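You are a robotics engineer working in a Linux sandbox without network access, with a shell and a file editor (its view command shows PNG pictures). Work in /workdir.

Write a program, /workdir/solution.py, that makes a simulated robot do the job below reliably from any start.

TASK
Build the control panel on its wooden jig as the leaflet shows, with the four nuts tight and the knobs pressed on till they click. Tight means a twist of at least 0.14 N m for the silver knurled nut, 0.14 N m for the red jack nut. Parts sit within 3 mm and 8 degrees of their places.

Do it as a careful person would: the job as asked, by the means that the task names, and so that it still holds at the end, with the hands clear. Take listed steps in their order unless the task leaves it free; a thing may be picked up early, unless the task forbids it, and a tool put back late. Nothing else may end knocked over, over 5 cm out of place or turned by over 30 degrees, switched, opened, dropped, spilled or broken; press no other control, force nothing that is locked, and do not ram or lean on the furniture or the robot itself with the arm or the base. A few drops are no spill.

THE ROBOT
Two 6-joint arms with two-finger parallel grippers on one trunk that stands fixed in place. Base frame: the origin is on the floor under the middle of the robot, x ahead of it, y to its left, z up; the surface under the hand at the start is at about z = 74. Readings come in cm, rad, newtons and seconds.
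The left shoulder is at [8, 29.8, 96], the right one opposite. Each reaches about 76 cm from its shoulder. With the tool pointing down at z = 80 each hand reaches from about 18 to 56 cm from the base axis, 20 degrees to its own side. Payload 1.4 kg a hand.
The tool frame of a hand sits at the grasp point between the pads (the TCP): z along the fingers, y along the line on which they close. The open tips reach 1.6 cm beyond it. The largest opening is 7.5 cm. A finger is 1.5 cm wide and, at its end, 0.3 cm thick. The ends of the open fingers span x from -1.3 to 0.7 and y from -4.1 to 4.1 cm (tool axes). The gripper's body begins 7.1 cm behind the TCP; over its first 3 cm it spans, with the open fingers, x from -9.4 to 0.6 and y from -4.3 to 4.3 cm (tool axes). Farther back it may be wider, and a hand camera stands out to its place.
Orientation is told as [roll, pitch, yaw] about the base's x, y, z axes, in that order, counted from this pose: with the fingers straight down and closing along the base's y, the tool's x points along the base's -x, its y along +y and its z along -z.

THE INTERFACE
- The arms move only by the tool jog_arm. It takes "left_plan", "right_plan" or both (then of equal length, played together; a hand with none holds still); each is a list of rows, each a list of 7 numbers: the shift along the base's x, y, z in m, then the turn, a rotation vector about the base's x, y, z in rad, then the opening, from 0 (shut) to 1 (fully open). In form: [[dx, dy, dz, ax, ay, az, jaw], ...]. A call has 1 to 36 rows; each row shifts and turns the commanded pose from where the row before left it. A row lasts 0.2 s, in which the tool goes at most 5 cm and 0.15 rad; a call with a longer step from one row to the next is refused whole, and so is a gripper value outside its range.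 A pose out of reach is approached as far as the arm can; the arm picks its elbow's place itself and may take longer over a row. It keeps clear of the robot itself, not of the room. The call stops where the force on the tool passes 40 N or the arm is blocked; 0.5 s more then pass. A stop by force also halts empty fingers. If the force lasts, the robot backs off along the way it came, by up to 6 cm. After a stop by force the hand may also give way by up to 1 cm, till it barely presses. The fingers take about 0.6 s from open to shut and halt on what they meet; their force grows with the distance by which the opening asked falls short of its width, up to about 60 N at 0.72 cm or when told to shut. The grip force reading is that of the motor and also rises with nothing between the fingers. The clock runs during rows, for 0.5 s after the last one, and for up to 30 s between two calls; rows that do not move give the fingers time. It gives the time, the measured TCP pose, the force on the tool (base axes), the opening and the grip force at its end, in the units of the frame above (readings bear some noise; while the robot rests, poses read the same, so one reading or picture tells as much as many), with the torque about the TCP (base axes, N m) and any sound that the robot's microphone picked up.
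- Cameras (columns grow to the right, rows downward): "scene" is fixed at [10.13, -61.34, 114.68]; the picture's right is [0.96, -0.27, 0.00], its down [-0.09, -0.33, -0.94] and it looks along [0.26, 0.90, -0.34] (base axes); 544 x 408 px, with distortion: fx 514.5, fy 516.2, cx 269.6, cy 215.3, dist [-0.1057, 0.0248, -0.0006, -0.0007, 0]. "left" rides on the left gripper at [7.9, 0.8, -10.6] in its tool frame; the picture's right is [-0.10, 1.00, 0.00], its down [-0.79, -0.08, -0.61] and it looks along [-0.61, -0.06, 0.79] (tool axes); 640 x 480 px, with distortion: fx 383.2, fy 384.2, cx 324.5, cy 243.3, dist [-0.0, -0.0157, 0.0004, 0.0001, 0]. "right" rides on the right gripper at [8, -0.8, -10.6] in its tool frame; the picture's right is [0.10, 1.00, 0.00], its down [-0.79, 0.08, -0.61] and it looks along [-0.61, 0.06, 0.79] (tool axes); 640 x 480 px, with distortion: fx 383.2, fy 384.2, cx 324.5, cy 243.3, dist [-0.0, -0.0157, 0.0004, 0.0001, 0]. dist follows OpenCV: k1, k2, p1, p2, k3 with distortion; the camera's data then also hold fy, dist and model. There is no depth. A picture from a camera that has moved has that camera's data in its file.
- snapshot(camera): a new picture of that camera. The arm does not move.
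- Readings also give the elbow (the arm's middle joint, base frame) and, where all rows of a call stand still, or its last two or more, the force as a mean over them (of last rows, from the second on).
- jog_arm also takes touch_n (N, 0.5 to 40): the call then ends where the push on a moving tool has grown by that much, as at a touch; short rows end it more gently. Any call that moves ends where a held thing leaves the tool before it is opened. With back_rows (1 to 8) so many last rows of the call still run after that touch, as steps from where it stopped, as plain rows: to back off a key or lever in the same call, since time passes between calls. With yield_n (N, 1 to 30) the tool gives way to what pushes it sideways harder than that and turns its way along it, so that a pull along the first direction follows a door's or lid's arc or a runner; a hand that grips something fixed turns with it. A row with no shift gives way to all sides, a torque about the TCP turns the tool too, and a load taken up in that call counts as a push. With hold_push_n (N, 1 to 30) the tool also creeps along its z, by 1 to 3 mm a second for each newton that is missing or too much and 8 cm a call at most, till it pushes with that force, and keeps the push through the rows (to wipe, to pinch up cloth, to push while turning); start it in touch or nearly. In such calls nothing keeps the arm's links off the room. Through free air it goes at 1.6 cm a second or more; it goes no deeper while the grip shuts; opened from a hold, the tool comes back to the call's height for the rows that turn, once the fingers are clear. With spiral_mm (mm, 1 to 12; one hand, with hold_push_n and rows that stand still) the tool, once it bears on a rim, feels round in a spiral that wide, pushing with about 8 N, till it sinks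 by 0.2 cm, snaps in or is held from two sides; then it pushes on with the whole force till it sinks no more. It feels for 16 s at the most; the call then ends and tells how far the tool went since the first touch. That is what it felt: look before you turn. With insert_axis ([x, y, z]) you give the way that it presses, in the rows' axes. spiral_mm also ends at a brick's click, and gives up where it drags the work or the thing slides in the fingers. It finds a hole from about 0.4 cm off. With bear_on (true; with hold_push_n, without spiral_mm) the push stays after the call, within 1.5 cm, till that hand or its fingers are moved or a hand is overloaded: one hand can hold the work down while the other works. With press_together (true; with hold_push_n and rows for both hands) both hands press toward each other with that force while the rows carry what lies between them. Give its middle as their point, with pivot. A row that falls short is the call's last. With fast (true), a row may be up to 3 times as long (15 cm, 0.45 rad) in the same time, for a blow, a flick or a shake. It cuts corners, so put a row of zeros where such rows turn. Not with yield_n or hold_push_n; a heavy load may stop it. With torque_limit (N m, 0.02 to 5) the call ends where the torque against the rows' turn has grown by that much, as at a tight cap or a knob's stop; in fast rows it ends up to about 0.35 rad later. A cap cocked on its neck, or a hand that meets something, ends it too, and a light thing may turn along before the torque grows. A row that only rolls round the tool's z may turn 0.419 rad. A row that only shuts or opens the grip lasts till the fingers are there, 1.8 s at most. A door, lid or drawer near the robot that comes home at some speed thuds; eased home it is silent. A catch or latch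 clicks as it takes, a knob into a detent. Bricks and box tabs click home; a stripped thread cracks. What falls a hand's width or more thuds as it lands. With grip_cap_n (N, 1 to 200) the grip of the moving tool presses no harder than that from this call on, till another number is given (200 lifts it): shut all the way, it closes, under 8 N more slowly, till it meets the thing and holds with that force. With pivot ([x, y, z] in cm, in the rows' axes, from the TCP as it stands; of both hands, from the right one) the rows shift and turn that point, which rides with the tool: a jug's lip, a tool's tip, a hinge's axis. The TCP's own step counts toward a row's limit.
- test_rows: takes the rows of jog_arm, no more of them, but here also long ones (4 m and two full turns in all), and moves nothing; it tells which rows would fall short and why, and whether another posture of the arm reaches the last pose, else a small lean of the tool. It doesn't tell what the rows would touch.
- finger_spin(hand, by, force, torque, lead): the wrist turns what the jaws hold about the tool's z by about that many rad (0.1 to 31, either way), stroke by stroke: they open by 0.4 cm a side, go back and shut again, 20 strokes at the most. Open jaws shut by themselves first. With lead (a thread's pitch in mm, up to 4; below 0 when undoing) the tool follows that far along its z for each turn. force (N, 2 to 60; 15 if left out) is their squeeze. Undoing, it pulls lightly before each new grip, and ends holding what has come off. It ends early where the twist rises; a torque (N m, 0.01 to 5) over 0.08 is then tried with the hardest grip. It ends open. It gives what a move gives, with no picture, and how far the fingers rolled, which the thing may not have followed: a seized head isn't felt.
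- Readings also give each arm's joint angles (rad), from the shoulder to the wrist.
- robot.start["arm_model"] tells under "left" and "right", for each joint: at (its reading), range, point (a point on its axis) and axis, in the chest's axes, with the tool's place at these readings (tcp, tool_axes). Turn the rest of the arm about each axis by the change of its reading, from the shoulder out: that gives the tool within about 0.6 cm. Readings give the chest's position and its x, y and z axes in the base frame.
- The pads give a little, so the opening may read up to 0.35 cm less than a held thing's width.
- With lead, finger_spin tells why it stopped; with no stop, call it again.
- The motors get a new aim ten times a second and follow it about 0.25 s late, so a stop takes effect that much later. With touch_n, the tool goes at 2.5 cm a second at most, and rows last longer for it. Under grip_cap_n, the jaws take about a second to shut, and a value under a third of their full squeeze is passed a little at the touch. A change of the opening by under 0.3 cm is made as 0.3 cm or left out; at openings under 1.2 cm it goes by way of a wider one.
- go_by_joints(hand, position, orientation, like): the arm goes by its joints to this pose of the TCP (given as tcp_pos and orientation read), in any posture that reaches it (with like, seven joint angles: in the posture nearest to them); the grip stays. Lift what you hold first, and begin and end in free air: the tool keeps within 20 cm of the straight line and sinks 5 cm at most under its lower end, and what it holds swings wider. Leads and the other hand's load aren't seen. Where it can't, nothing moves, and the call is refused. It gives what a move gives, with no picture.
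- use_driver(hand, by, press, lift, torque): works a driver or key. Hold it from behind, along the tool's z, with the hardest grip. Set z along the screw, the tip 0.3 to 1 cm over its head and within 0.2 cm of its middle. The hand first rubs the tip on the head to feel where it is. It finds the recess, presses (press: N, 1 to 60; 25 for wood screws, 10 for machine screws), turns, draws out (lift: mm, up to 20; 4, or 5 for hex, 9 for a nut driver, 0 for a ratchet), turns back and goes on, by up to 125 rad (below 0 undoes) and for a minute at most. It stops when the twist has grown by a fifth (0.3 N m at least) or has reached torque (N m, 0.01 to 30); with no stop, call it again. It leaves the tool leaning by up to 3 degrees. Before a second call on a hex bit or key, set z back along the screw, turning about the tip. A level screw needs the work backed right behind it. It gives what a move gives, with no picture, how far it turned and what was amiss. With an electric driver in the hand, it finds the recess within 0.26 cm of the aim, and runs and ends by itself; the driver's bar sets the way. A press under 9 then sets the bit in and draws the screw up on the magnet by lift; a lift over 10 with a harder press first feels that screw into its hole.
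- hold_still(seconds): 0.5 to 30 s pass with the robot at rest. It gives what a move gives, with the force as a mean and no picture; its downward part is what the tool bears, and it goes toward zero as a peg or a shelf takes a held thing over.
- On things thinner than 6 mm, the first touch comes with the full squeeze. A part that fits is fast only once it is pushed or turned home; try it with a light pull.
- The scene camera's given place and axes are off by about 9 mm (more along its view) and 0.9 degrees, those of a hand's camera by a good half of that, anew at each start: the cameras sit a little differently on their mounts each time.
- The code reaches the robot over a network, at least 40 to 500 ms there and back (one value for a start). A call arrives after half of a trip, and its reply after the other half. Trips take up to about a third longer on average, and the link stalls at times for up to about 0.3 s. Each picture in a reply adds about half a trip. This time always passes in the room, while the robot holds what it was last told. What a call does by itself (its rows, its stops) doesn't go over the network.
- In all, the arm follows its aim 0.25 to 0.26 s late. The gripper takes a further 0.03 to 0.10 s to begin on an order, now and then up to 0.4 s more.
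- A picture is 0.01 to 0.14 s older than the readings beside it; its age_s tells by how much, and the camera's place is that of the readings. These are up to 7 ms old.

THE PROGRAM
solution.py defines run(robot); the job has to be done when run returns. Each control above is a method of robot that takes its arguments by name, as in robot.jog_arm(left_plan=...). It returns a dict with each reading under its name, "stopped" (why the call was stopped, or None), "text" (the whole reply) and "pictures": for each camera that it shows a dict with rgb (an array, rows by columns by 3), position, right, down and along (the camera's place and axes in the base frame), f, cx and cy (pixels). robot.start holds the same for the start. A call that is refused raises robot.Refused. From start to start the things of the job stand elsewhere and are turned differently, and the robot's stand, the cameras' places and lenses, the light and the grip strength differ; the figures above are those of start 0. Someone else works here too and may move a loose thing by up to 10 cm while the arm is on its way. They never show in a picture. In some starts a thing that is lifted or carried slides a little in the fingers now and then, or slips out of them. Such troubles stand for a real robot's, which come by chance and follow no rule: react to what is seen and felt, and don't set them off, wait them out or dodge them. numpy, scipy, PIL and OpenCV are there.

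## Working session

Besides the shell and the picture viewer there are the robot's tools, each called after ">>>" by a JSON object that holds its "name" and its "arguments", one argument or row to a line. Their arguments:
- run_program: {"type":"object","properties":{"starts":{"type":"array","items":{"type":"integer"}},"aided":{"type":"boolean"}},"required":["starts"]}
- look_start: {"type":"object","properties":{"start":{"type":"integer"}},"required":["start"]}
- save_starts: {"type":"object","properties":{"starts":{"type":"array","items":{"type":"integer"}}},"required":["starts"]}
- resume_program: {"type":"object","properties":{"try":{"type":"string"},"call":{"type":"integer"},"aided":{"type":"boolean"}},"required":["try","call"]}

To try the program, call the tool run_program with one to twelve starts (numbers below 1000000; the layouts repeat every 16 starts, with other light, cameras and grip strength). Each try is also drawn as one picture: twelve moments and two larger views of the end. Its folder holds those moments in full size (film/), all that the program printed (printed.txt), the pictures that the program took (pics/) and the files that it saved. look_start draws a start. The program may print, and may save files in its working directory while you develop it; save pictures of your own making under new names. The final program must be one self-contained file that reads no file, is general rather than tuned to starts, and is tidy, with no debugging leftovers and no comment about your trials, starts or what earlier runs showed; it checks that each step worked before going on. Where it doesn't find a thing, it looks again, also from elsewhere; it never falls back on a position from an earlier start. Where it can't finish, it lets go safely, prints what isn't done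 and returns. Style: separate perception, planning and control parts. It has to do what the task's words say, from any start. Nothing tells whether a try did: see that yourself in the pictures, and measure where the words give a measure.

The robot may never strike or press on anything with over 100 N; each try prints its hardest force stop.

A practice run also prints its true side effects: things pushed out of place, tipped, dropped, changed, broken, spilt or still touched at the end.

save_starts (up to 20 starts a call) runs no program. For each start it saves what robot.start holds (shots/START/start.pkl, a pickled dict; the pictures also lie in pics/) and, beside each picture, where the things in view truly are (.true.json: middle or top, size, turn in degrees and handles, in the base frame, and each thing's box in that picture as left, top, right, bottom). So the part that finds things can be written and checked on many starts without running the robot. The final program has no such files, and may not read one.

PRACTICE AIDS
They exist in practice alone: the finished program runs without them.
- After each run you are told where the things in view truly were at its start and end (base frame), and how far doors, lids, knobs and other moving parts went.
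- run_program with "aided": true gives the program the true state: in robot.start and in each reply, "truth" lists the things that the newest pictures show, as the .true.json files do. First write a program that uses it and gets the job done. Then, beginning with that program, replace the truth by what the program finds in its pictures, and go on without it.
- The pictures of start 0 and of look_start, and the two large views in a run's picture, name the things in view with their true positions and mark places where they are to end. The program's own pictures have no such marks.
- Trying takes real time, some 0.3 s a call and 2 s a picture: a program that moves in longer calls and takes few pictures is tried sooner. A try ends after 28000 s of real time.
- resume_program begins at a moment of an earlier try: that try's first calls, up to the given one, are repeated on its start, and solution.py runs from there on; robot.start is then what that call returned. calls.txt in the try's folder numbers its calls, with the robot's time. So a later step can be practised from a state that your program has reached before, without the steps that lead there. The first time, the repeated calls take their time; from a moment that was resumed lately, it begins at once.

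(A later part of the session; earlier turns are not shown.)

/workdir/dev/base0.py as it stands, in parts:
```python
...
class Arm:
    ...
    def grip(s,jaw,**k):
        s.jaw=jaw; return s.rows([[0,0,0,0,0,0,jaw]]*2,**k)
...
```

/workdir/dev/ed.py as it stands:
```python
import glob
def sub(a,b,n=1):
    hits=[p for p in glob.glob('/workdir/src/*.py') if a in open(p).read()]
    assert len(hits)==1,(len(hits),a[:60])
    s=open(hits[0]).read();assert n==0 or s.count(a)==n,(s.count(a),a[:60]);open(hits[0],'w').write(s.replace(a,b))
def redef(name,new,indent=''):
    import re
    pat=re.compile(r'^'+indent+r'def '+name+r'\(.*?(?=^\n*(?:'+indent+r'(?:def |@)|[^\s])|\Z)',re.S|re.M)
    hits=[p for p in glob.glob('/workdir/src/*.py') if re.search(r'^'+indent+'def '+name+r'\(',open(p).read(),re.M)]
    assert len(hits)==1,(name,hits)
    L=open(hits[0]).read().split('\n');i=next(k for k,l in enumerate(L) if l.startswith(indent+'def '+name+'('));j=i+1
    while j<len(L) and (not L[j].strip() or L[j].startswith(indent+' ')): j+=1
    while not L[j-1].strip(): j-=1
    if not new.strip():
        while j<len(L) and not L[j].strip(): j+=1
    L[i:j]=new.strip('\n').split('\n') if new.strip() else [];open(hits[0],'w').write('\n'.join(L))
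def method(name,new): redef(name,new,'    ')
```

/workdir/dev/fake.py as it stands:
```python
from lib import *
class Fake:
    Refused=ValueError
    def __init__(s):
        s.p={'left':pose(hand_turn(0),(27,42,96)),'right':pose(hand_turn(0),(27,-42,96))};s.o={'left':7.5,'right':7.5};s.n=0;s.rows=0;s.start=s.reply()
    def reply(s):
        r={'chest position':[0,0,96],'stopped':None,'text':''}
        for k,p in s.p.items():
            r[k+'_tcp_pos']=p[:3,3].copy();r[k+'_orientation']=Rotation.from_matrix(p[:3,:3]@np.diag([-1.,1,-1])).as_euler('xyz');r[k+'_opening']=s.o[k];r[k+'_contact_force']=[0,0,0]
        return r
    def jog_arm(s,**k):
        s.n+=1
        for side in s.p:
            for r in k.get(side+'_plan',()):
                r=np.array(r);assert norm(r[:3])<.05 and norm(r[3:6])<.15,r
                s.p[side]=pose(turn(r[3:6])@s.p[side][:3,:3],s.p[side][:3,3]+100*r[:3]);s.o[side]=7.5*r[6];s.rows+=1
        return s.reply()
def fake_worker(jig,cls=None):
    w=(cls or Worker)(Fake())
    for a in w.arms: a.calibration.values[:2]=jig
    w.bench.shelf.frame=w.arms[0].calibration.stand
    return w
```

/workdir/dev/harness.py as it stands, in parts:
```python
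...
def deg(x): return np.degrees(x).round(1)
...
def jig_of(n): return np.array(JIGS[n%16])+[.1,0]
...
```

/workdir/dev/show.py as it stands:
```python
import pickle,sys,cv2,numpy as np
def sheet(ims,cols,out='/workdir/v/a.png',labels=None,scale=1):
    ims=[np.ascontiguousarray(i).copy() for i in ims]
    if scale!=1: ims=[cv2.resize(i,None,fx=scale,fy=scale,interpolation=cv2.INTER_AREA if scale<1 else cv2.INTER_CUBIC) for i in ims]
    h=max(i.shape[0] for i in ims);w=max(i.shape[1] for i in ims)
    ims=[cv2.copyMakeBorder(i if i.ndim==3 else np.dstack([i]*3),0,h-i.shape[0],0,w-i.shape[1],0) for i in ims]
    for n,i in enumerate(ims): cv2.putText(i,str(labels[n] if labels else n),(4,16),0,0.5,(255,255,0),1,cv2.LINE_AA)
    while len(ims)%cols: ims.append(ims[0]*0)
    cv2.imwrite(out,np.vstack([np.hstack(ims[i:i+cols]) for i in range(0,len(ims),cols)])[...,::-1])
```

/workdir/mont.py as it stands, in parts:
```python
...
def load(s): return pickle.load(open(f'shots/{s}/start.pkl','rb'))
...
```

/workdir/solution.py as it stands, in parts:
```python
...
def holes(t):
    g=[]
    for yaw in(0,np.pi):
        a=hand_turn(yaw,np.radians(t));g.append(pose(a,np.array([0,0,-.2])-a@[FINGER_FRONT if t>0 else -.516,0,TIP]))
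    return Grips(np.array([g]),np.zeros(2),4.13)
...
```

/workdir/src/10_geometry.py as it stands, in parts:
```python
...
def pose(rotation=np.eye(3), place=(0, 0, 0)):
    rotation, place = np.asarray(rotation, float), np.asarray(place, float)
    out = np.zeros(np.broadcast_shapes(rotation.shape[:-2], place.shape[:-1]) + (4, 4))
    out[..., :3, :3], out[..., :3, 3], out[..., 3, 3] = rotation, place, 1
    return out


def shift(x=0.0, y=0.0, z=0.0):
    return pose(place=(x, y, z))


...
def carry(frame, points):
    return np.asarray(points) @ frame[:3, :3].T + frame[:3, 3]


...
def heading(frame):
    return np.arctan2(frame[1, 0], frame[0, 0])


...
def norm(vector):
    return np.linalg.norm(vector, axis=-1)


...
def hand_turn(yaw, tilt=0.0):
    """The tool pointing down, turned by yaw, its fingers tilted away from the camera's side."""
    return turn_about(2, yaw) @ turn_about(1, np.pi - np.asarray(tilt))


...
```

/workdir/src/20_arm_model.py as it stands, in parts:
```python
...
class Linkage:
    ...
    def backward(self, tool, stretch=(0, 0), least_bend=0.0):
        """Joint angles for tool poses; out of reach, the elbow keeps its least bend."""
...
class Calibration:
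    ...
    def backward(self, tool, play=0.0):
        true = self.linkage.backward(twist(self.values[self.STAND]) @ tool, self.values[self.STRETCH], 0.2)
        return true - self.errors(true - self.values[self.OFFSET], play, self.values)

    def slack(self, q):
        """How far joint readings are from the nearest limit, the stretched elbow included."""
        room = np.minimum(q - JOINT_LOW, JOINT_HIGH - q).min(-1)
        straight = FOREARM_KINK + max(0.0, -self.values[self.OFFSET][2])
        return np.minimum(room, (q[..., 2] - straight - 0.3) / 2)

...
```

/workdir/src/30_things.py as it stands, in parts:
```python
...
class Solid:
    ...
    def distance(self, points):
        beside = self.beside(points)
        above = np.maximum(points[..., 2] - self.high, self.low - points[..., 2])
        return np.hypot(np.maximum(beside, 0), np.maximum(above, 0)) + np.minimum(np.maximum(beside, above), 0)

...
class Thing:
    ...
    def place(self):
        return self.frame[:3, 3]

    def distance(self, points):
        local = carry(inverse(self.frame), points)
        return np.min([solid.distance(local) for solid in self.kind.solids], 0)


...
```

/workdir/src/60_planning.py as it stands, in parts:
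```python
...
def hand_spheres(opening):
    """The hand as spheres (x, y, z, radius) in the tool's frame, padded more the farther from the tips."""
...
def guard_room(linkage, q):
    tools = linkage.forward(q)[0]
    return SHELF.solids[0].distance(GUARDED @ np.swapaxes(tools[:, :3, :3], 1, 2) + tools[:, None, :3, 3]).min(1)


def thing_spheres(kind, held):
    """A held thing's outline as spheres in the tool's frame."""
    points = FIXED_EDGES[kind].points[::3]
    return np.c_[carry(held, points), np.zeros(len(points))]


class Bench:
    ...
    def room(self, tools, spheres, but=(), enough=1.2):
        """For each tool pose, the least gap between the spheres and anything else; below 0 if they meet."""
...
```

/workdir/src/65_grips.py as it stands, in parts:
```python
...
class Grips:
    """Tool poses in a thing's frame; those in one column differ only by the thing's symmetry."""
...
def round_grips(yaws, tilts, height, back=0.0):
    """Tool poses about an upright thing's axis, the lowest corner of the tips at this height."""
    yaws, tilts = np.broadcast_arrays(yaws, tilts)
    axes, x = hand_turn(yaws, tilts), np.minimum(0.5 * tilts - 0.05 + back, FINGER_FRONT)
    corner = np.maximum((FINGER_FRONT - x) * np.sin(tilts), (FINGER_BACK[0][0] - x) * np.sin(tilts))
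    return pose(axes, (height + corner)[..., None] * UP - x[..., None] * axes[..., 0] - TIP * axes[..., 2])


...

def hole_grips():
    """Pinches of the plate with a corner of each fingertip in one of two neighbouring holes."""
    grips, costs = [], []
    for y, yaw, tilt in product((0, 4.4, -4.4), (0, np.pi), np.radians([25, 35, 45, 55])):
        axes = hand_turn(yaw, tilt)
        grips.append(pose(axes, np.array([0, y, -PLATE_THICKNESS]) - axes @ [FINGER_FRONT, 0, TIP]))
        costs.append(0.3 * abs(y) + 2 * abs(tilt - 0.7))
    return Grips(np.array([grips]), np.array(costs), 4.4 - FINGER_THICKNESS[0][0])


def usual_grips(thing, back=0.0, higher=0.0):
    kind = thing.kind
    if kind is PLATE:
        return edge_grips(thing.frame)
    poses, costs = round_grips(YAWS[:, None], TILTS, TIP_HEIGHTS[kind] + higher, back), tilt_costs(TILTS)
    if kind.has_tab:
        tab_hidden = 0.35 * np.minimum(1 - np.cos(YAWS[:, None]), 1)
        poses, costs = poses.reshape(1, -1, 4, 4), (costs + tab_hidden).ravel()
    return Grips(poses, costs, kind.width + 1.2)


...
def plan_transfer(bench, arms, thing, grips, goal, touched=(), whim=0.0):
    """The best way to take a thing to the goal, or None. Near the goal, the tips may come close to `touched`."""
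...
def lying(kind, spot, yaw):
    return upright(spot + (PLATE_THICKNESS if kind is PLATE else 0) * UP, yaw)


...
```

```bash
cd /workdir/src; cat 80_skills.py 85_handling.py 90_job.py
```

```text
# ======================================================================================
# Control: getting ready and looking around
# ======================================================================================

class Stuck(Exception):
    """A step can't be done."""


class Worker:
    """Both arms at the bench; one works while the other is parked."""

    def __init__(self, robot):
        state = dict(robot.start)
        self.arms = [Arm(robot, side, state) for side in ("left", "right")]
        self.bench = Bench()
        self.out = None

    @staticmethod
    def park_pose(arm):
        return pose(hand_turn(0), (27, -42 * arm.linkage.sense, 96))

    def park(self):
        arm = self.out
        if arm:
            self.go(arm, arm.calibration.stand @ self.park_pose(arm))
            self.out = None

    def go(self, arm, goal, spheres=None, but=()):
        if self.out is not arm:
            self.park()
            self.out = arm
        spheres = hand_spheres(arm.jaw) if spheres is None else spheres
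        way = plan_way(self.bench, arm, goal, spheres, but)
        if way is None:
            raise Stuck("the hand has no free way")
        arm.drift = np.zeros(3)
        return arm.jog(way)

    def find_jig_with(self, arm):
        """Learns how the camera sits on the hand, then looks for the jig."""
        def visit(x, y, tilt):
            arm.swing_to(arm.linkage.backward(pose(hand_turn(0, tilt), (x, -y * arm.linkage.sense, 96))))

        shots = []
        for spot in ((28, 22, 0), (26, 12, 0.05), (30, 4, 0.15)):
            visit(*spot)
            shots.append(arm.shoot())
        mount = find_mount(View(dict(shots[0], rgb=np.mean([shot["rgb"] for shot in shots], 0))), arm.linkage.mount)
        arm.calibration.set_mount(mount.values, mount.information)
        for spot in ((34, -4, 0.25), (27, -3, 0), (34, 9, 0.25), (27, 9, 0), (30, -10, 0.15), (30, 16, 0.15), (24, 3, 0)):
            if arm.look().on_jig:
                return
            visit(*spot)
        raise Stuck("the jig can't be found")

    def calibrate(self, arm):
        """Looks at the jig from postures that differ as much as they can."""
        self.find_jig_with(arm)
        self.out, self.bench.shelf.frame = arm, arm.calibration.stand
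        visited = [arm.q]
        for distance in (26, 22, 19, 22, 19, 22, 19, 19):
            tools = np.vstack([viewpoints(self.bench, arm, np.array([0, y, 0]), distance)[0] for y in (-3, 3)])
            gaps = norm((arm.calibration.backward(tools)[:, None] - visited) * [1, 1, 1, 1, 1.5, 0.4])
            if len(tools):
                self.go(arm, tools[gaps.min(1).argmax()])
                arm.look(self.bench.things())
                visited.append(arm.q)

    def get_ready(self):
        for arm in self.arms:
            arm.swing_to(arm.linkage.backward(self.park_pose(arm)))
        for arm in self.arms:
            self.park()
            self.calibrate(arm)

    def best_viewpoint(self, target, distance):
        """The arm and the pose from which a place is best seen."""
        choices = []
        for arm in self.arms:
            tools, costs = viewpoints(self.bench, arm, target, distance)
            choices += [(cost + 0.15 * (arm is not self.out), arm, tool) for tool, cost in zip(tools, costs)]
        return min(choices, key=lambda choice: choice[0])[1:] if choices else (None, None)

    def look_over(self, targets, distance):
        """Pictures of these places, taken with as few changes of arm as may be."""
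        plans = [self.best_viewpoint(target, distance) for target in targets]
        views = []
        for arm in sorted(self.arms, key=lambda arm: arm is not self.out):
            for tool in (tool for chosen, tool in plans if chosen is arm):
                arm.jaw = FULL_OPENING
                self.go(arm, tool)
                views.append(arm.look(self.bench.things()))
        return views


SURVEY = [np.array([x, y, TABLE]) for row, y in enumerate((-20, -7, 6, 18)) for x in (-13, 0, 12)[::(-1) ** row]]


# ======================================================================================
# Control: taking things and putting them down
# ======================================================================================

GRIP_FORCES = {VOLUME: 25, TONE: 25, JACK: 25, PLATE: 30, SILVER_NUT: 30, RED_NUT: 30, KNOB: 45}
SURE = 0.55  # the share of its edges that a thing has to show


class Handler(Worker):
    """Carries one thing at a time: `load` is that thing and `held` its pose in the tool's frame."""

    def __init__(self, robot):
        super().__init__(robot)
        self.load = self.held = self.wide = None
        self.whim = 0.0

    def covers(self, but=()):
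        return [thing for thing in self.bench.things(but) if thing.kind is not NEIGHBOURS]

    def survey(self):
        views = self.look_over(SURVEY, 25)
        self.bench.loose = []
        with_plate = all(thing.kind is not PLATE for thing in self.bench.fitted)
        self.bench.loose = search_table(views, self.covers() + [self.bench.shelf], with_plate)

    def look_again(self, thing):
        """Measures a thing from close by. Tells whether all around it is as it was known."""
        view = self.out.look(self.covers())
        fit = measure_again(thing, view, self.covers([thing]))
        if fit.share() < SURE:
            self.bench.loose.remove(thing)
            raise Mishap(f"the {thing.kind.name} is no longer where it was")
        moved, thing.frame = norm(fit.frame[:3, 3] - thing.place), fit.frame
        newcomers = search_table([view], self.covers(), False)
        self.bench.loose += newcomers
        return moved < 0.6 and not newcomers

    def pick(self, thing, plan):
        """Takes the thing up; False if the plan has to be made anew."""
        arm, before = plan.arm, thing.frame
        arm.jaw = plan.opening
        self.go(arm, shift(*plan.way_out) @ before @ plan.grip)
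        if not self.look_again(thing):
            return False
        tool = (upright(np.r_[thing.place[:2], 0], heading(thing.frame))
                @ inverse(upright(np.r_[before[:2, 3], 0], heading(before))) @ before @ plan.grip)
        arm.come_down(tool, plan.way_out)
        held = inverse(arm.tool) @ thing.frame
        held[1, 3] = (inverse(tool) @ thing.frame)[1, 3]
        arm.set_jaw(0, grip_cap_n=GRIP_FORCES[thing.kind])
        if abs(arm.opening - thing.kind.width + 0.15) > 0.4:
            arm.set_jaw(plan.opening)
            raise Mishap(f"the fingers missed the {thing.kind.name}")
        self.bench.loose.remove(thing)
        self.load, self.held, self.wide = thing, held, plan.opening
        arm.move(shift(*plan.way_out) @ tool, step=1.0)
        self.look_at_load()
        return True

    def look_at_load(self):
        """Measures how the load sits in the fingers."""
        arm, kind = self.out, self.load.kind
        view = arm.look(self.covers() + [Thing(kind, arm.tool @ self.held)])
        fit = measure_held(kind, self.held, view, self.covers())
        if fit.share() < 0.65:
            other = measure_held(kind, self.held, view, self.covers(), 3.0)
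            fit = other if other.share() > fit.share() + 0.15 else fit
        if fit.share() < 0.4 or arm.opening < 0.5:
            raise Mishap(f"the {kind.name} doesn't sit in the fingers as it should")
        self.held = inverse(view.tool) @ fit.frame

    def carry_to(self, frame):
        arm = self.out
        spheres = np.vstack([hand_spheres(arm.opening), thing_spheres(self.load.kind, self.held)])
        self.go(arm, frame @ inverse(self.held), spheres)

    def move_load(self, frame, step=0.3):
        self.out.move(frame @ inverse(self.held), step=step, touching=True)

    def height_over(self, frame):
        return (self.out.tool @ self.held)[2, 3] - frame[2, 3]

    def release(self, frame):
        """Leaves the load at this pose and draws back."""
        arm, thing = self.out, self.load
        arm.set_jaw(self.wide)
        thing.frame, self.load = frame, None
        self.bench.loose.append(thing)
        arm.move(shift(z=3) @ arm.tool, step=1.0)
        return thing

    def put_down(self, frame):
        self.carry_to(shift(z=2) @ frame)
        self.look_at_load()
        self.out.come_down(shift(z=-0.08) @ frame @ inverse(self.held), UP)
        return self.release(frame)

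    def fetch(self, kind, goal, touched):
        """Takes up a thing of this kind in a grip that suits the goal. Gives the goal, turned as suits the grip."""
        for _ in range(8):
            if all(thing.kind is not kind for thing in self.bench.loose):
                self.survey()
            options = []
            for thing in (thing for thing in self.bench.loose if thing.kind is kind):
                plan = plan_transfer(self.bench, self.arms, thing, usual_grips(thing), goal, touched, self.whim)
                options.append((plan.cost if plan else np.inf, thing, plan))
                if options[-1][0] < 1.5:
                    break
            if not options:
                raise Mishap(f"no {kind.name} is to be seen")
            cost, thing, plan = min(options, key=lambda option: option[0])
            relay = plan_relay(self.bench, self.arms, thing, self.whim) if cost > 2.0 and not (plan and kind is PLATE) else None
            if relay:
                if self.pick(thing, relay):
                    self.put_down(relay.goal)
            elif not plan:
                raise Mishap(f"the {kind.name} can't be reached")
            elif self.pick(thing, plan):
                return plan.goal
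        raise Mishap(f"the {kind.name} can't be taken")

    def recover(self, mishap):
        """Lifts the hand clear and puts down what it holds. After a drop, nothing on the table is sure."""
        arm = self.out
        if self.load and (isinstance(mishap, Dropped) or arm.opening < 0.5):
            arm.set_jaw(self.wide)
            self.load, self.bench.loose = None, []
        arm.move(raised(arm.tool, hand_spheres(arm.opening), SHAFT_TOP + 1.2 if arm.tool[2, 3] > 0.5 else TRAVEL_HEIGHT), step=1.0)
        if self.load:
            frame = plan_put_down(self.bench, arm, self.load.kind, self.held)
            if frame is None:
                raise Stuck(f"there is no room to put the {self.load.kind.name} down")
            self.put_down(frame)


# ======================================================================================
# Control: the job
# ======================================================================================

PLATE_SEAT = upright((POCKETS[0, 0], 0, 1.0))
NUT_SEATS = upright(POCKETS * [1, 1, 0] + UP)
NUT_STARTS = {SILVER_NUT: 0.6, RED_NUT: 0.45}  # above the seat, where the thread takes
KNOB_SEAT = 1.95
INTO_POCKET = ((0.15, 0.04), (0.22, 0.08), (0.15, 0.3), (0.32, 0.04), (0.25, 0.3))
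OVER_SHAFTS = ((0.15, 0.01), (0.25, 0.02), (0.35, 0.03), (0.45, 0.02))
OVER_BUSHES = ((0.1, 0.01), (0.16, 0.02), (0.22, 0.01), (0.3, 0.03))
OVER_SHAFT = ((0.18, 0.04), (0.28, 0.04), (0.38, 0.04), (0.48, 0.04))
TWIST, THREAD_PITCH = 0.26, 0.1


class Builder(Handler):
    """The leaflet's steps."""

    def near(self, place):
        """The fitted things that the tips may come close to when working at this place."""
        return [thing for thing in self.bench.fitted if thing.kind is PLATE or norm(thing.place[:2] - place[:2]) < 1]

    def hover(self, frame):
        """Holds the load at this pose, measured anew."""
        self.out.move(shift(z=0.3) @ frame @ inverse(self.held), step=1.0)
        self.look_at_load()
        self.out.move(frame @ inverse(self.held))
        self.out.settle(frame @ inverse(self.held), 0.04, 3)

    def feel_round(self, frame, radius, rock):
        """Rubs the load round this pose, twice, rocking it about its axis."""
        part = np.arange(1, 19) / 18
        sway = radius * np.sqrt(np.abs(np.sin(np.pi * part)))
        way = frame @ upright(np.c_[sway * np.cos(4 * np.pi * part), sway * np.sin(4 * np.pi * part), 0 * part],
                              rock * np.sin((6 if rock < 0.1 else 2) * np.pi * part))
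        self.out.jog(self.out.joints_for(way @ inverse(self.held)), touching=True)

    def work_in(self, goal, rim, searches):
        """Lowers the load past a rim so high above the goal. Each search is a radius and a rocking angle."""
        def sinks():
            self.move_load(shift(z=rim - 0.7) @ goal, 0.25)
            return self.height_over(goal) < rim - 0.38

        for radius, rock in searches:
            self.hover(shift(z=rim + 0.22) @ goal)
            if sinks():
                return
            self.move_load(shift(z=rim - 0.2) @ goal)
            self.feel_round(shift(z=rim - 0.2) @ goal, radius, rock)
            if sinks():
                return
        raise Mishap(f"the {self.load.kind.name} doesn't go in")

    def see_seated(self, kind, seat, heights=(0.0,)):
        """The thing's pose if the hand's camera shows it at or above its seat, else None."""
        covers = [thing for thing in self.covers() if thing.kind is not kind or norm(thing.place - seat[:3, 3]) > 1.5]
        fit = measure_seated(kind, seat, self.out.look(self.covers()), covers, heights)
        return fit.frame if fit.share() > SURE else None

    def accept(self, thing, seat, tolerance=0.2):
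        """Counts the thing as fitted if it is seen to be at its seat."""
        frame = self.see_seated(thing.kind, seat, (0, 0.3))
        if frame is None or norm(frame[:3, 3] - seat[:3, 3]) > tolerance or norm(untwist(inverse(seat) @ frame)[3:]) > 0.12:
            raise Mishap(f"the {thing.kind.name} isn't at its place")
        self.bench.loose.remove(thing)
        self.bench.fitted.append(thing)
        thing.frame = seat

    def seat_part(self, kind, k):
        seat = upright(POCKETS[k])
        self.fetch(kind, seat, [self.bench.jig])
        self.carry_to(shift(z=2.4) @ seat)
        self.work_in(seat, POCKET_DEPTH, INTO_POCKET)
        self.accept(self.release(seat), seat)

    def lay_plate(self):
        self.fetch(PLATE, PLATE_SEAT, [self.bench.jig])
        self.carry_to(shift(z=3.6) @ PLATE_SEAT)
        self.work_in(PLATE_SEAT, 2.2, OVER_SHAFTS)
        self.work_in(PLATE_SEAT, 0.62, OVER_BUSHES)
        self.accept(self.release(PLATE_SEAT), PLATE_SEAT)

    def stroke(self, grip, start, length, sink=0.0, **options):
        """Turns the hand clockwise about a nut's axis. Gives how far it got and whether the twist stopped it."""
        arm, part = self.out, np.linspace(0, 1, int(np.ceil(abs(length) / options.pop("step", 0.13))) + 1)[1:]
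        way = start @ upright(np.outer(-sink * part, UP), -length * part) @ grip
        stopped = arm.jog(arm.joints_for(way), touching=True, **options)
        turned = -heading(inverse(start) @ arm.tool @ inverse(grip))
        return length / 2 + wrap(turned - length / 2), stopped

    def start_nut(self, kind, k):
        """Sets a nut on its thread and gives it a first turn."""
        start = shift(z=NUT_STARTS[kind]) @ NUT_SEATS[k]
        goal = self.fetch(kind, start, self.near(POCKETS[k]))
        self.carry_to(shift(z=2.6) @ goal)
        if kind is SILVER_NUT:
            self.work_in(goal, SHAFT_TOP - goal[2, 3], OVER_SHAFT)
        self.hover(shift(z=0.35) @ goal)
        self.move_load(shift(z=-0.2) @ goal, 0.2)
        self.stroke(inverse(self.held), shift(z=-0.2) @ goal, 1.3, torque_limit=TWIST)
        return self.release(start)

    def tighten(self, nut, k):
        """Turns a nut down, stroke by stroke, till the twist stops two strokes in a row early."""
        seat, wide = NUT_SEATS[k], nut.kind.width + 1.0
        plan = plan_strokes(self.bench, self.arms, nut.kind, seat, self.near(POCKETS[k]) + [nut], self.whim)
        if not plan:
            raise Mishap("the nut can't be reached")
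        arm, grip, length = plan
        arm.jaw = wide
        self.go(arm, shift(z=2.5) @ seat @ grip)
        arm.look(self.covers())
        start, firm, left = shift(z=0.1) @ seat, 0, 2 * np.pi * (NUT_STARTS[nut.kind] / THREAD_PITCH + 2)
        arm.come_down(start @ grip, UP)
        while firm < 2 and left > 0:
            arm.set_jaw(0, grip_cap_n=45)
            try:
                turned, stopped = self.stroke(grip, start, min(length, 1.2) if firm else length, 0.1,
                                              step=0.06 if firm else 0.13, torque_limit=TWIST)
            finally:
                arm.set_jaw(wide)
            firm, left = (firm + 1 if turned < 0.6 else firm or 0.5) if stopped else 0, left - max(turned, 0.5)
            self.stroke(grip, start @ upright((0, 0, 0), -turned), -turned)
            arm.settle(start @ grip, 0.07, 1)
        arm.move(shift(z=2.5) @ start @ grip, step=1.0)
        if firm < 2:
            raise Mishap("the nut doesn't get tight")
        self.accept(nut, seat)

    def fit_nut(self, kind, k):
        self.tighten(self.start_nut(kind, k), k)

    def press_knob(self, k):
        goal = self.fetch(KNOB, upright(np.r_[POCKETS[k, :2], KNOB_SEAT]), self.near(POCKETS[k]))
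        arm = self.out
        self.carry_to(shift(z=2.4) @ goal)
        arm.sounds.clear()
        self.work_in(goal, SHAFT_TOP - KNOB_SEAT, OVER_SHAFT)
        for depth in np.arange(0.3, 2.4, 0.25):
            if any("snap" in sound or "click" in sound for sound in arm.sounds) or arm.force[2] > 32:
                break
            self.move_load(shift(z=-depth) @ goal)
        clicked = any("snap" in sound or "click" in sound for sound in arm.sounds)
        self.move_load(goal)
        knob = self.release(goal)
        if not clicked:
            raise Mishap("the knob didn't click")
        self.accept(knob, goal, 0.3)

    def steps(self):
        yield from ((f"{kind.name} in pocket {k + 1}", partial(self.seat_part, kind, k))
                    for k, kind in enumerate((VOLUME, VOLUME, TONE, JACK)))
        yield "plate", self.lay_plate
        yield from ((f"{kind.name} at hole {k + 1}", partial(self.fit_nut, kind, k))
                    for k, kind in enumerate((SILVER_NUT,) * 3 + (RED_NUT,)))
        yield from ((f"knob on shaft {k + 1}", partial(self.press_knob, k)) for k in range(3))

    def persist(self, step):
        for attempt in range(6):
            self.whim = 0.3 * attempt
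            try:
                return step()
            except Mishap as mishap:
                print(f"Trying again: {mishap}")
                self.recover(mishap)
        raise Stuck("too many mishaps")


def run(robot):
    builder = Builder(robot)
    undone = list(builder.steps())
    try:
        builder.get_ready()
        while undone:
            builder.persist(undone[0][1])
            undone.pop(0)
    except Stuck as stuck:
        print(f"Stopped, as {stuck}. Not done:", ", ".join(name for name, _ in undone))
    else:
        print("The control panel is built.")
    builder.park()
```

View /workdir/start0/pics/000_right.png

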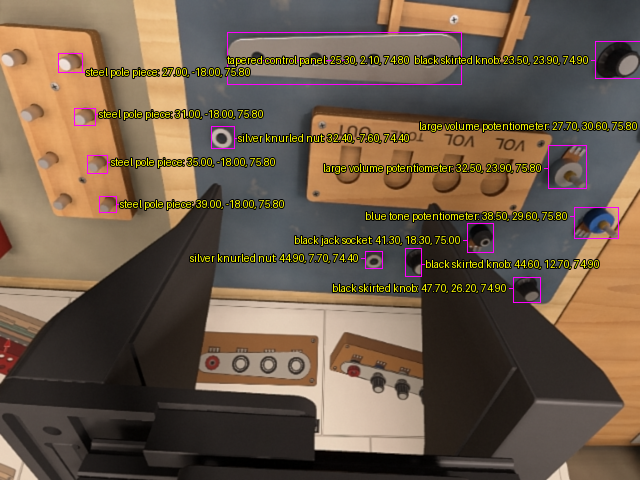

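```bash
cd /workdir; cat dev/lib.py dev/p3.py dev/p2.py; ls dev runs; cat sh.py
```

```text
import glob,sys,pickle,time,os
sys.path.insert(0,'/workdir/dev')
from show import sheet
for _f in sorted(glob.glob('/workdir/src/[0-9]*.py')): exec(compile(open(_f).read(),_f,'exec'))
np.set_printoptions(precision=3,suppress=True,linewidth=200)
def draw(v,pts,scale=1,col=(0,255,0),im=None,r=1):
    if im is None: im=cv2.resize(v.rgb.clip(0,255).astype(np.uint8),None,fx=scale,fy=scale,interpolation=cv2.INTER_CUBIC)
    for u in v.pixels(pts).reshape(-1,2):
        if abs(u).max()<2000: cv2.circle(im,tuple(np.round(((u+.5)*scale-.5)*16).astype(int)),int(r*12),col,-1,cv2.LINE_AA,4)
    return im
exec(compile(open('/workdir/dev/harness.py').read(),'harness.py','exec'))
from lib import *
def last(d):
    f=max(glob.glob(f'/workdir/runs/{d}/ck_*'),key=lambda x:int(x.split('_')[-1][:-4]));return pickle.load(open(f,'rb'))
if __name__=='__main__':
  for s in(0,3,7,8,11,15):
    b=last(f'019_start{s}');th=[t for t in b.bench.loose if t.kind is PLATE][0];print(s,th.place.round(1),Rotation.from_matrix(th.frame[:3,:3]).as_euler('ZXY',degrees=True).round(0))
    for name,g in(('edge',edge_grips(th.frame)),('snug',replace(edge_grips(th.frame),opening=4.2,least_room=0)),('hole',hole_grips())):
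        for a in b.arms:
            P=th.frame@g.poses;sl=P[...,:3,2]*LIFT/np.minimum(P[...,2:3,2],-.5)
            t=np.minimum(visit_costs(b.bench,a,P,g.opening,[th],LIFT*UP,g.least_room),visit_costs(b.bench,a,P,g.opening,[th],sl,g.least_room))[0]
            p=visit_costs(b.bench,a,PLATE_SEAT@g.poses,g.opening,[th,b.bench.jig],3*UP)[0]
            print('  ',name,a.side[0],'take',np.isfinite(t).sum(),sorted(set(g.poses[0,np.isfinite(t),1,3].round(0))),'both',np.isfinite(t+p).sum(),end=';')
        print()
from fake import *
def desc(p,th):
    if p is None: return 'NONE'
    T=th.frame@p.grip;return f"{p.arm.side[0]}{p.cost:.1f}/t{np.degrees(np.arcsin(-T[2,0])):.0f}{'s' if norm(p.way_out[:2])>.01 else ''}"
def setup(d):
    n=int(re.search(r'start(\d+)',d).group(1))%16
    w=fake_worker(jig_of(n),Builder);w.bench.loose=pickle.load(open(f'/workdir/runs/{d}/found.pkl','rb'));return w
if __name__=='__main__':
  for d,kinds in(('017_start0',[PLATE]),('014_start3',[PLATE]),('014_start8',[PLATE]),('017_start14',[SILVER_NUT]),('017_start31',[TONE,PLATE]),('014_start7',[PLATE]),('017_start27',[PLATE])):
    w=setup(d);b=w.bench
    for th in b.loose:
        if th.kind in kinds:
            near=sorted((round(float(o.distance(carry(th.frame,FIXED_EDGES[th.kind].points)).min()),1),o.kind.name[:6]) for o in b.things([th]))[:2]
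            t0=time.time();p=plan_relay(b,w.arms,th);near.append((round(time.time()-t0,1),p and p.opening));print(d,th.kind.name[:6],th.place.round(1),'base',carry(inverse(b.shelf.frame),th.place).round(0)[:2],'hd',deg(heading(th.frame)),desc(p,th),p and (p.goal[:2,3],deg(heading(p.goal))),near)
dev:
__pycache__
base0.py
ck_a.pkl
ck_b.pkl
ck_c.pkl
ck_d.pkl
ck_e.pkl
core1.py
d1.py
d2.py
d3.py
d3b.py
d4.py
d5.py
ed.py
exp.py
fake.py
fing1.py
fing2.py
fits.pkl
g1.py
g2.py
harness.py
jig1.py
jig2.py
jig3.py
kin2.py
kin3.py
lib.py
o0.txt
o1.txt
ortho.png
p1.py
p2.py
p3.py
part1.py
part2.py
plate1.py
r1.py
rows.pkl
s1.py
s2.py
s3.py
s4.py
s5.py
show.py
t1.py
t2.py
t3.py
t4.py
t5.py
trace_.py

runs:
002_start1
003_start1
004_start1
004_start14
004_start7
005_start1
006_start1
006_start20
006_start39
007_start1
008_start1
009_start1
010_start1
011_start1
012_start1
013_start0
013_start13
013_start15
014_start0
014_start11
014_start13
014_start2
014_start3
014_start4
014_start5
014_start6
014_start7
014_start8
015_start15
016_start15
017_start0
017_start10
017_start12
017_start14
017_start17
017_start19
017_start27
017_start31
017_start9
018_start1
018_start12
019_start0
019_start11
019_start15
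019_start3
019_start7
019_start8
020_start3
021_start3
import sys,glob,cv2
sys.path.insert(0,'/workdir/dev')
from show import sheet
d=sorted(glob.glob('/workdir/runs/*'))[-1] if sys.argv[1]=='-' else glob.glob('/workdir/runs/'+sys.argv[1])[0]
fs=[f for p in sys.argv[4:] for f in sorted(glob.glob(f'{d}/{p}.*g'))]
sheet([cv2.imread(f)[...,::-1] for f in fs],int(sys.argv[2]),labels=[f.split('/')[-1][:-4] for f in fs],scale=float(sys.argv[3]))
```

```bash
cd /workdir; cat > dev/build.sh <<'E'
#!/bin/sh
cat /workdir/src/[0-9]*.py > /workdir/solution.py && python -c "import ast;ast.parse(open('/workdir/solution.py').read())" && wc -l /workdir/solution.py
E
chmod +x dev/build.sh; cat dev/harness.py dev/fake.py; cd dev; python - <<'E'
from lib import *
import json
for n in range(16):
    T={}
    for f in glob.glob(f'/workdir/shots/{n}/pics/*.true.json')+glob.glob(f'/workdir/shots/{n}/*.true.json'):
        d=json.load(open(f)); d=d if isinstance(d,list) else d.get('things',d)
        for t in d:
            if 'panel' in t['name']: T=t
    J=jig_of(n)
    print(n,J[:2,3].round(1),deg(heading(J)),{k:v for k,v in T.items() if k not in('name','box','size')})
E
```

```text
# development only: records calls, lets an experiment script run with the sources
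import os,re,copy
TRUEJIG={1:(38.1,5.0),7:(38.1,-10),14:(48.1,0)}
NAME={'large volume potentiometer':VOLUME,'blue tone potentiometer':TONE,'black jack socket':JACK,'tapered control panel':PLATE,'silver knurled nut':SILVER_NUT,'red jack nut':RED_NUT,'black skirted knob':KNOB}
KINDS={k.name:k for k in ROUND_KINDS+(PLATE,JIG,REST,NEIGHBOURS,SHELF)}
def _kind(n): return KINDS[n]
import copyreg; copyreg.pickle(Kind,lambda k:(_kind,(k.name,)))
class Spy:
    def __init__(s,r): s.r=r;s.n=0;s.start=r.start;s.Refused=r.Refused;s.truth=r.start.get('truth');s.pics=0;s.verbose=False
    def __getattr__(s,name):
        if name.startswith('__'): raise AttributeError(name)
        f=getattr(s.r,name)
        def call(**k):
            x=f(**k);s.n+=1
            if x.get('truth') is not None: s.truth=x['truth']
            if name=='snapshot': s.pics+=1
            if x.get('stopped'): print(f'[{s.n}] stopped:',x['stopped'])
            extra=[l for l in x.get('text','').split('\n') if l and not re.match(r'(left|right|time|chest|truth)',l)]
            if extra and name!='snapshot' and not x.get('stopped'): print(f'[{s.n}]',' | '.join(extra)[:300])
            return x
        return call
    def __reduce__(s): return (_nospy,())
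def _nospy(): return None
def layout(): return int(re.search(r'start(\d+)',os.getcwd()).group(1))
def truth_things(truth,jig):
    out=[]
    for t in truth:
        k=NAME.get(t['name'])
        if k is None: continue
        c=np.array(t['centre'])-np.r_[jig,76.5];a=np.radians(t.get('yaw',0)+90)
        if k.has_tab: c[:2]+=(.68 if k is JACK else .58)*np.array([np.cos(a),np.sin(a)])
        c[2]+=.1 if k is PLATE else -k.height/2
        out.append(Thing(k,upright(c,a)))
    return out
def deg(x): return np.degrees(x).round(1)
def sv(name,v,*pts,crop=None,scale=2):
    im=None
    for p,c in zip(pts,[(0,255,0),(255,0,255),(255,255,0)]*9): im=draw(v,p,scale,c,im)
    if im is None: im=draw(v,np.zeros((0,3)),scale)
    if crop: im=im[crop[1]*scale:crop[3]*scale,crop[0]*scale:crop[2]*scale]
    cv2.imwrite(name+'.png',im[...,::-1])

def pack(v):
    d=dict(vars(v));d['rgb']=cv2.imencode('.png',v.rgb.astype(np.uint8))[1];d['free']=np.packbits(v.free);del d['grey'];return d
def unpack(d):
    v=View.__new__(View);vars(v).update(d);v.rgb=cv2.imdecode(d['rgb'],1).astype(np.float32);v.free=np.unpackbits(d['free']).reshape(v.rgb.shape[:2])
    v.grey=cv2.GaussianBlur(v.rgb@np.float32([.5,.5,0]),(0,0),.6);return v

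JIGS={0:(33,10),1:(38,5),2:(43,5),3:(43,-10),4:(38,-5),5:(43,0),6:(48,0),7:(38,-10),8:(43,-5),9:(38,-5),10:(38,10),11:(33,-10),12:(38,10),13:(48,5),14:(48,0),15:(33,5)}
def jig_of(n): return np.array(JIGS[n%16])+[.1,0]
def load_survey(d):
    D=pickle.load(open(d+'/survey.pkl','rb'));n=int(re.search(r'start(\d+)',d).group(1))
    return [unpack(v) for v in D['views']],truth_things(D['truth'],jig_of(n)),D
from lib import *
class Fake:
    Refused=ValueError
    def __init__(s):
        s.p={'left':pose(hand_turn(0),(27,42,96)),'right':pose(hand_turn(0),(27,-42,96))};s.o={'left':7.5,'right':7.5};s.n=0;s.rows=0;s.start=s.reply()
    def reply(s):
        r={'chest position':[0,0,96],'stopped':None,'text':''}
        for k,p in s.p.items():
            r[k+'_tcp_pos']=p[:3,3].copy();r[k+'_orientation']=Rotation.from_matrix(p[:3,:3]@np.diag([-1.,1,-1])).as_euler('xyz');r[k+'_opening']=s.o[k];r[k+'_contact_force']=[0,0,0]
        return r
    def jog_arm(s,**k):
        s.n+=1
        for side in s.p:
            for r in k.get(side+'_plan',()):
                r=np.array(r);assert norm(r[:3])<.05 and norm(r[3:6])<.15,r
                s.p[side]=pose(turn(r[3:6])@s.p[side][:3,:3],s.p[side][:3,3]+100*r[:3]);s.o[side]=7.5*r[6];s.rows+=1
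        return s.reply()
def fake_worker(jig,cls=None):
    w=(cls or Worker)(Fake())
    for a in w.arms: a.calibration.values[:2]=jig
    w.bench.shelf.frame=w.arms[0].calibration.stand
    return wTraceback (most recent call last):
  File "<stdin>", line 10, in <module>
IndexError: too many indices for array: array is 1-dimensional, but 2 were indexed
```

```bash
cd /workdir/dev; python - <<'E'
from lib import *
import json
for n in range(16):
    T={}
    for f in glob.glob(f'/workdir/shots/{n}/**/*.true.json',recursive=True):
        d=json.load(open(f)); d=d if isinstance(d,list) else d.get('things',d)
        for t in d:
            if 'panel' in t['name']: T=t
    J=jig_of(n)
    print(n,J,{k:v for k,v in T.items() if k not in('name','box','size')}, T and (np.array(T['centre'][:2])-J-[-11.2,0]).round(1))
E
```

```text
0 [33.1 10. ] {'centre': [25.3, 2.1, 74.8], 'yaw': -86.0, 'tilt': 24, 'foot_top_z': [73.8, 75.9]} [ 3.4 -7.9]
1 [38.1  5. ] {'centre': [27.1, 2.8, 75.1], 'yaw': -91.0, 'tilt': 0, 'foot_top_z': [75.0, 75.2]} [ 0.2 -2.2]
2 [43.1  5. ] {'centre': [32.0, 5.0, 75.1], 'yaw': -90.0, 'tilt': 0, 'foot_top_z': [75.0, 75.2]} [0.1 0. ]
3 [ 43.1 -10. ] {'centre': [35.9, -14.7, 74.7], 'yaw': -85.0, 'tilt': 18, 'foot_top_z': [73.8, 75.5]} [ 4.  -4.7]
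4 [38.1 -5. ] {'centre': [27.0, -5.0, 75.1], 'yaw': -90.0, 'tilt': 0, 'foot_top_z': [75.0, 75.2]} [0.1 0. ]
5 [43.1  0. ] {'centre': [33.1, -7.6, 74.9], 'yaw': -53.0, 'tilt': 6, 'foot_top_z': [73.9, 75.8]} [ 1.2 -7.6]
6 [48.1  0. ] {'centre': [37.0, 0.0, 75.1], 'yaw': -90.0, 'tilt': 0, 'foot_top_z': [75.0, 75.2]} [0.1 0. ]
7 [ 38.1 -10. ] {'centre': [32.0, -11.7, 74.1], 'yaw': -91.0, 'tilt': 0, 'foot_top_z': [74.0, 74.2]} [ 5.1 -1.7]
8 [43.1 -5. ] {'centre': [28.5, -9.0, 74.8], 'yaw': -82.0, 'tilt': 22, 'foot_top_z': [73.8, 75.8]} [-3.4 -4. ]
9 [38.1 -5. ] {'centre': [27.2, -1.5, 75.1], 'yaw': -92.0, 'tilt': 0, 'foot_top_z': [75.0, 75.2]} [0.3 3.5]
10 [38.1 10. ] {'centre': [27.0, 10.0, 75.1], 'yaw': -90.0, 'tilt': 0, 'foot_top_z': [75.0, 75.2]} [0.1 0. ]
11 [ 33.1 -10. ] {'centre': [24.6, -10.2, 75.1], 'yaw': -94.0, 'tilt': 9, 'foot_top_z': [74.6, 75.6]} [ 2.7 -0.2]
12 [38.1 10. ] {'centre': [26.5, 11.6, 75.1], 'yaw': -93.0, 'tilt': 0, 'foot_top_z': [75.0, 75.2]} [-0.4  1.6]
13 [48.1  5. ] {'centre': [36.1, 6.5, 75.1], 'yaw': -94.0, 'tilt': 0, 'foot_top_z': [75.0, 75.2]} [-0.8  1.5]
14 [48.1  0. ] {'centre': [38.7, 1.9, 75.1], 'yaw': -89.0, 'tilt': 0, 'foot_top_z': [75.0, 75.2]} [1.8 1.9]
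15 [33.1  5. ] {'centre': [18.9, 11.7, 74.9], 'yaw': -80.0, 'tilt': 7, 'foot_top_z': [73.9, 75.9]} [-3.   6.7]
```

```bash
cd /workdir/dev; cat > e1.py <<'E'
from ed import *
redef('edge_grips','''
def edge_grips(frame, least_depth):
    """Pinches across the plate, reaching as far below its top as the table lets them."""
    grips, costs = [], []
    for y, wanted, yaw in product((0.3, -1.1, 1.1, -2.2, 2.2), (0.6, 0.4), (np.pi / 2, -np.pi / 2)):
        tips = carry(frame, [(x, y + side, 0) for x in (-2.6, 2.6) for side in (-0.5, 0.5)])
        depth = np.clip(tips[:, 2].min() - TABLE, least_depth, wanted)
        for tilt in np.radians([0, 10, 20, -10] if depth > 0.5 else [0]):
            grips.append(shift(y=y, z=-depth) @ round_grips(yaw, tilt, 0))
            costs.append(0.12 * abs(y - 0.3) + 2 * abs(tilt) + 0.6 - depth)
    return Grips(np.array([grips]), np.array(costs), PLATE.width + 1.0)
''')
redef('hole_grips','''
def hole_grips():
    """Pinches of the plate with a corner of each fingertip in one of two neighbouring holes."""
    grips, costs = [], []
    for y, yaw, tilt in product((0, 4.4, -4.4), (0, np.pi), np.radians([20, 27, 35, 45, 55, -22, -28, -35])):
        axes, corner = hand_turn(yaw, tilt), FINGER_FRONT if tilt > 0 else FINGER_BACK[0][0]
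        grips.append(pose(axes, np.array([0, y, -PLATE_THICKNESS]) - axes @ [corner, 0, TIP]))
        costs.append(0.3 * abs(y) + abs(abs(tilt) - 0.5) + 0.1 * (tilt < 0))
    return Grips(np.array([grips]), np.array(costs), 4.4 - FINGER_THICKNESS[0][0])
''')
sub("        return edge_grips(thing.frame)\n","        return edge_grips(thing.frame, 0.4)\n")
E
python e1.py; cat > p3.py <<'E'
from lib import *
def last(d):
    f=max(glob.glob(f'/workdir/runs/{d}/ck_*'),key=lambda x:int(x.split('_')[-1][:-4]));return pickle.load(open(f,'rb'))
def desc(p,th):
    if p is None: return '-'
    T=th.frame@p.grip;return f"{p.arm.side[0]}{p.cost:.1f}/y{p.grip[1,3]:.0f}/yaw{deg(np.arctan2(-p.grip[0,1],p.grip[1,1])):.0f}/t{np.degrees(np.arcsin(-p.grip[2,0])):.0f}{'s' if norm(p.way_out[:2])>.01 else ''}"
if __name__=='__main__':
  for s in(0,3,7,8,11,15):
    b=last(f'019_start{s}');th=[t for t in b.bench.loose if t.kind is PLATE][0];print(s,th.place.round(1),Rotation.from_matrix(th.frame[:3,:3]).as_euler('ZXY',degrees=True).round(0))
    print('  direct',desc(plan_transfer(b.bench,b.arms,th,usual_grips(th),PLATE_SEAT,[b.bench.jig]),th))
    for x in(0,.8,1.4,1.9):
        g=lying(PLATE,REST_TOP+(x,0,0),0);t0=time.time();p=plan_transfer(b.bench,b.arms,th,hole_grips(),g);old=th.frame;d=desc(p,th)
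        r=b.bench.room(g[None],thing_spheres(PLATE,shift(z=.1)),[th,b.bench.rest])[0]
        th.frame=g;print('  ',x,'room',r.round(1),d,[desc(plan_transfer(b.bench,[a],th,usual_grips(th),PLATE_SEAT,[b.bench.jig]),th) for a in b.arms],round(time.time()-t0,1));th.frame=old
E
python p3.py
```

```text
0 [-7.8 -7.9 -1.6] [ 4.  1. 23.]
  direct -
   0 room 1.2 - ['-', '-'] 0.2
   0.8 room 1.2 - ['-', 'r1.7/y0/yaw90/t10'] 0.2
   1.4 room 1.2 - ['l3.6/y3/yaw-90/t20', 'r1.9/y0/yaw90/t10'] 0.2
   1.9 room 1.2 - ['l1.4/y0/yaw-90/t0', 'r2.0/y-2/yaw90/t0'] 0.2
3 [-7.2 -4.6 -1.8] [ 5.  1. 17.]
  direct -
   0 room 0.5 l2.5/y0/yaw180/t-22 ['l2.3/y3/yaw-90/t20', 'r0.8/y0/yaw90/t0'] 0.1
   0.8 room 0.5 r1.5/y0/yaw-0/t20 ['l2.4/y3/yaw-90/t20', 'r0.9/y0/yaw90/t0'] 0.1
   1.4 room 0.5 r1.3/y0/yaw-0/t20 ['l3.0/y3/yaw-90/t20', 'r1.3/y0/yaw90/t0'] 0.1
   1.9 room 0.5 r1.2/y0/yaw-0/t27 ['l3.3/y3/yaw-90/t20', 'r1.4/y0/yaw90/t0'] 0.1
7 [-6.1 -1.7 -2.3] [-1.  0. -0.]
  direct -
   0 room 1.2 - ['l1.7/y1/yaw-90/t20', 'r0.8/y0/yaw90/t0'] 0.2
   0.8 room 1.2 - ['l1.7/y1/yaw-90/t20', 'r0.9/y0/yaw90/t0'] 0.2
   1.4 room 1.2 - ['l2.3/y1/yaw-90/t20', 'r1.3/y0/yaw90/t0'] 0.2
   1.9 room 1.2 - ['l2.7/y1/yaw-90/t20', 'r1.4/y0/yaw90/t0'] 0.2
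8 [-14.6  -4.   -1.8] [  9.   1. -21.]
  direct -
   0 room 1.2 r1.3/y0/yaw-0/t-28 ['l1.7/y1/yaw-90/t20', 'r0.9/y0/yaw90/t0'] 0.1
   0.8 room 1.0 r1.4/y0/yaw-0/t-22 ['l1.8/y1/yaw-90/t20', 'r0.9/y0/yaw90/t0'] 0.1
   1.4 room 0.6 r1.3/y0/yaw-0/t-22 ['l2.3/y1/yaw-90/t20', 'r1.3/y0/yaw90/t0'] 0.1
   1.9 room 0.5 r1.3/y0/yaw-0/t-22 ['l2.7/y1/yaw-90/t20', 'r1.4/y0/yaw90/t0'] 0.1
11 [-8.5 -0.2 -1.3] [-4. -1.  9.]
  direct r1.0/y0/yaw90/t0
   0 room 1.2 r1.9/y0/yaw-0/t-22 ['-', '-'] 0.2
   0.8 room 1.2 r1.9/y0/yaw-0/t-22 ['-', 'r0.9/y0/yaw90/t0'] 0.2
   1.4 room 1.2 r1.8/y0/yaw-0/t-22 ['l1.8/y2/yaw-90/t0', 'r1.3/y0/yaw90/t0'] 0.1
   1.9 room 1.2 r1.8/y0/yaw-0/t-22 ['l1.9/y2/yaw-90/t0', 'r1.4/y0/yaw90/t0'] 0.1
15 [-14.3   6.7  -1.5] [11. -5. -5.]
  direct -
   0 room 1.2 l2.0/y0/yaw-0/t-22 ['-', '-'] 0.2
   0.8 room 1.2 l2.0/y0/yaw-0/t-22 ['-', 'r1.0/y0/yaw90/t0'] 0.2
   1.4 room 1.0 l1.9/y0/yaw-0/t-22 ['l1.5/y0/yaw-90/t0', 'r1.4/y0/yaw90/t0'] 0.2
   1.9 room 0.7 l2.0/y0/yaw-0/t-22 ['l1.4/y0/yaw-90/t0', 'r1.4/y0/yaw90/t0'] 0.2
```

```bash
cd /workdir/dev; cat > p4.py <<'E'
from p3 import *
for s in(0,7):
    b=last(f'019_start{s}');th=[t for t in b.bench.loose if t.kind is PLATE][0];print(s,th.place.round(1))
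    for yaw in(0,np.pi):
      for t in(-35,-25,-15,-10,0,8,12,16,20,25,30,40,50):
        ax=hand_turn(yaw,np.radians(t));c=FINGER_FRONT if t>0 else -.516
        T=th.frame@pose(ax,np.array([0,0,-.2])-ax@[c,0,TIP]);o=[]
        for a in b.arms:
            q=a.calibration.backward(T[None]);sl=a.calibration.slack(q)[0]
            if sl>0: o.append(f'{a.side[0]} sl{sl:.2f} g{guard_room(a.linkage,q)[0]:.1f}')
        sp=hand_spheres(4.13);P=carry(T,sp[:,:3])
        if o: print('  ',deg(yaw),t,o,'room',b.bench.room(T[None],sp,[th])[0].round(2),'jig',(b.bench.jig.distance(P)-sp[:,3]).min().round(2),'shelf',(b.bench.shelf.distance(P)-sp[:,3]).min().round(2),'rest',(b.bench.rest.distance(P)-sp[:,3]).min().round(2))
E
python p4.py
```

```text
0 [-7.8 -7.9 -1.6]
   0.0 -25 ['l sl0.15 g8.3'] room -1.43 jig -1.43 shelf 9.01 rest 0.83
   0.0 -15 ['l sl0.37 g8.2', 'r sl0.02 g8.2'] room -0.45 jig -0.45 shelf 7.92 rest 0.79
   0.0 -10 ['l sl0.45 g8.2', 'r sl0.16 g8.3'] room -0.31 jig -0.31 shelf 6.69 rest 0.78
   0.0 0 ['l sl0.54 g8.1', 'r sl0.36 g8.3'] room 0.17 jig 0.17 shelf 4.19 rest 0.77
   0.0 8 ['l sl0.58 g9.0', 'r sl0.42 g9.2'] room 0.18 jig 0.18 shelf 2.79 rest 1.03
   0.0 12 ['l sl0.61 g8.8', 'r sl0.46 g9.1'] room 0.29 jig 0.29 shelf 1.78 rest 1.03
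   0.0 16 ['l sl0.64 g8.6', 'r sl0.50 g8.8'] room 0.45 jig 0.45 shelf 0.78 rest 1.02
   0.0 20 ['l sl0.67 g8.3', 'r sl0.54 g8.6'] room -0.21 jig 0.68 shelf -0.21 rest 0.99
   0.0 25 ['l sl0.70 g7.5', 'r sl0.58 g8.0'] room -1.4 jig 1.0 shelf -1.4 rest 0.96
   0.0 30 ['l sl0.73 g6.5', 'r sl0.62 g7.0'] room -2.31 jig 1.33 shelf -2.31 rest 0.94
   0.0 40 ['l sl0.78 g4.3', 'r sl0.69 g4.9'] room -4.15 jig 1.86 shelf -4.15 rest 0.88
   0.0 50 ['l sl0.82 g2.1', 'r sl0.75 g2.8'] room -6.3 jig 2.35 shelf -6.3 rest 0.83
   180.0 -35 ['l sl0.15 g-2.7', 'r sl0.04 g-2.1'] room -2.35 jig 2.72 shelf -2.35 rest 0.68
   180.0 -25 ['l sl0.06 g-1.6'] room -1.03 jig 2.68 shelf -1.03 rest 0.72
7 [-6.1 -1.7 -2.3]
   0.0 -35 ['r sl0.24 g14.9'] room -1.3 jig -1.3 shelf 12.85 rest 1.76
   0.0 -25 ['r sl0.47 g14.9'] room -0.68 jig -0.68 shelf 10.1 rest 1.67
   0.0 -15 ['r sl0.58 g14.9'] room -0.39 jig -0.39 shelf 7.31 rest 1.6
   0.0 -10 ['r sl0.63 g14.7'] room -0.23 jig -0.23 shelf 5.92 rest 1.58
   0.0 0 ['l sl0.12 g14.2', 'r sl0.73 g13.8'] room 0.16 jig 0.16 shelf 3.25 rest 1.52
   0.0 8 ['l sl0.21 g13.7', 'r sl0.77 g13.2'] room -0.15 jig -0.15 shelf 2.51 rest 2.45
   0.0 12 ['l sl0.26 g12.8', 'r sl0.81 g12.4'] room -0.01 jig -0.01 shelf 1.71 rest 2.34
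   0.0 16 ['l sl0.31 g12.0', 'r sl0.83 g11.6'] room 0.14 jig 0.14 shelf 0.96 rest 2.23
   0.0 20 ['l sl0.35 g11.2', 'r sl0.76 g10.7'] room 0.26 jig 0.3 shelf 0.26 rest 2.12
   0.0 25 ['l sl0.39 g10.2', 'r sl0.69 g9.7'] room -0.53 jig 0.52 shelf -0.53 rest 1.93
   0.0 30 ['l sl0.43 g9.2', 'r sl0.61 g8.8'] room -1.22 jig 0.76 shelf -1.22 rest 1.72
   0.0 40 ['l sl0.50 g7.4', 'r sl0.48 g7.0'] room -2.09 jig 1.23 shelf -2.09 rest 1.3
   0.0 50 ['l sl0.55 g5.9', 'r sl0.38 g5.5'] room -1.0 jig 1.45 shelf 0.06 rest 0.89
   180.0 -35 ['l sl0.10 g1.6'] room -3.56 jig 1.26 shelf -3.56 rest -0.24
   180.0 -25 ['l sl0.07 g2.4'] room -0.43 jig 1.16 shelf -0.43 rest 0.26
   180.0 -15 ['l sl0.03 g3.7'] room 0.74 jig 1.09 shelf 2.81 rest 0.74
   180.0 -10 ['l sl0.01 g4.5'] room 0.99 jig 1.07 shelf 3.86 rest 0.99
```

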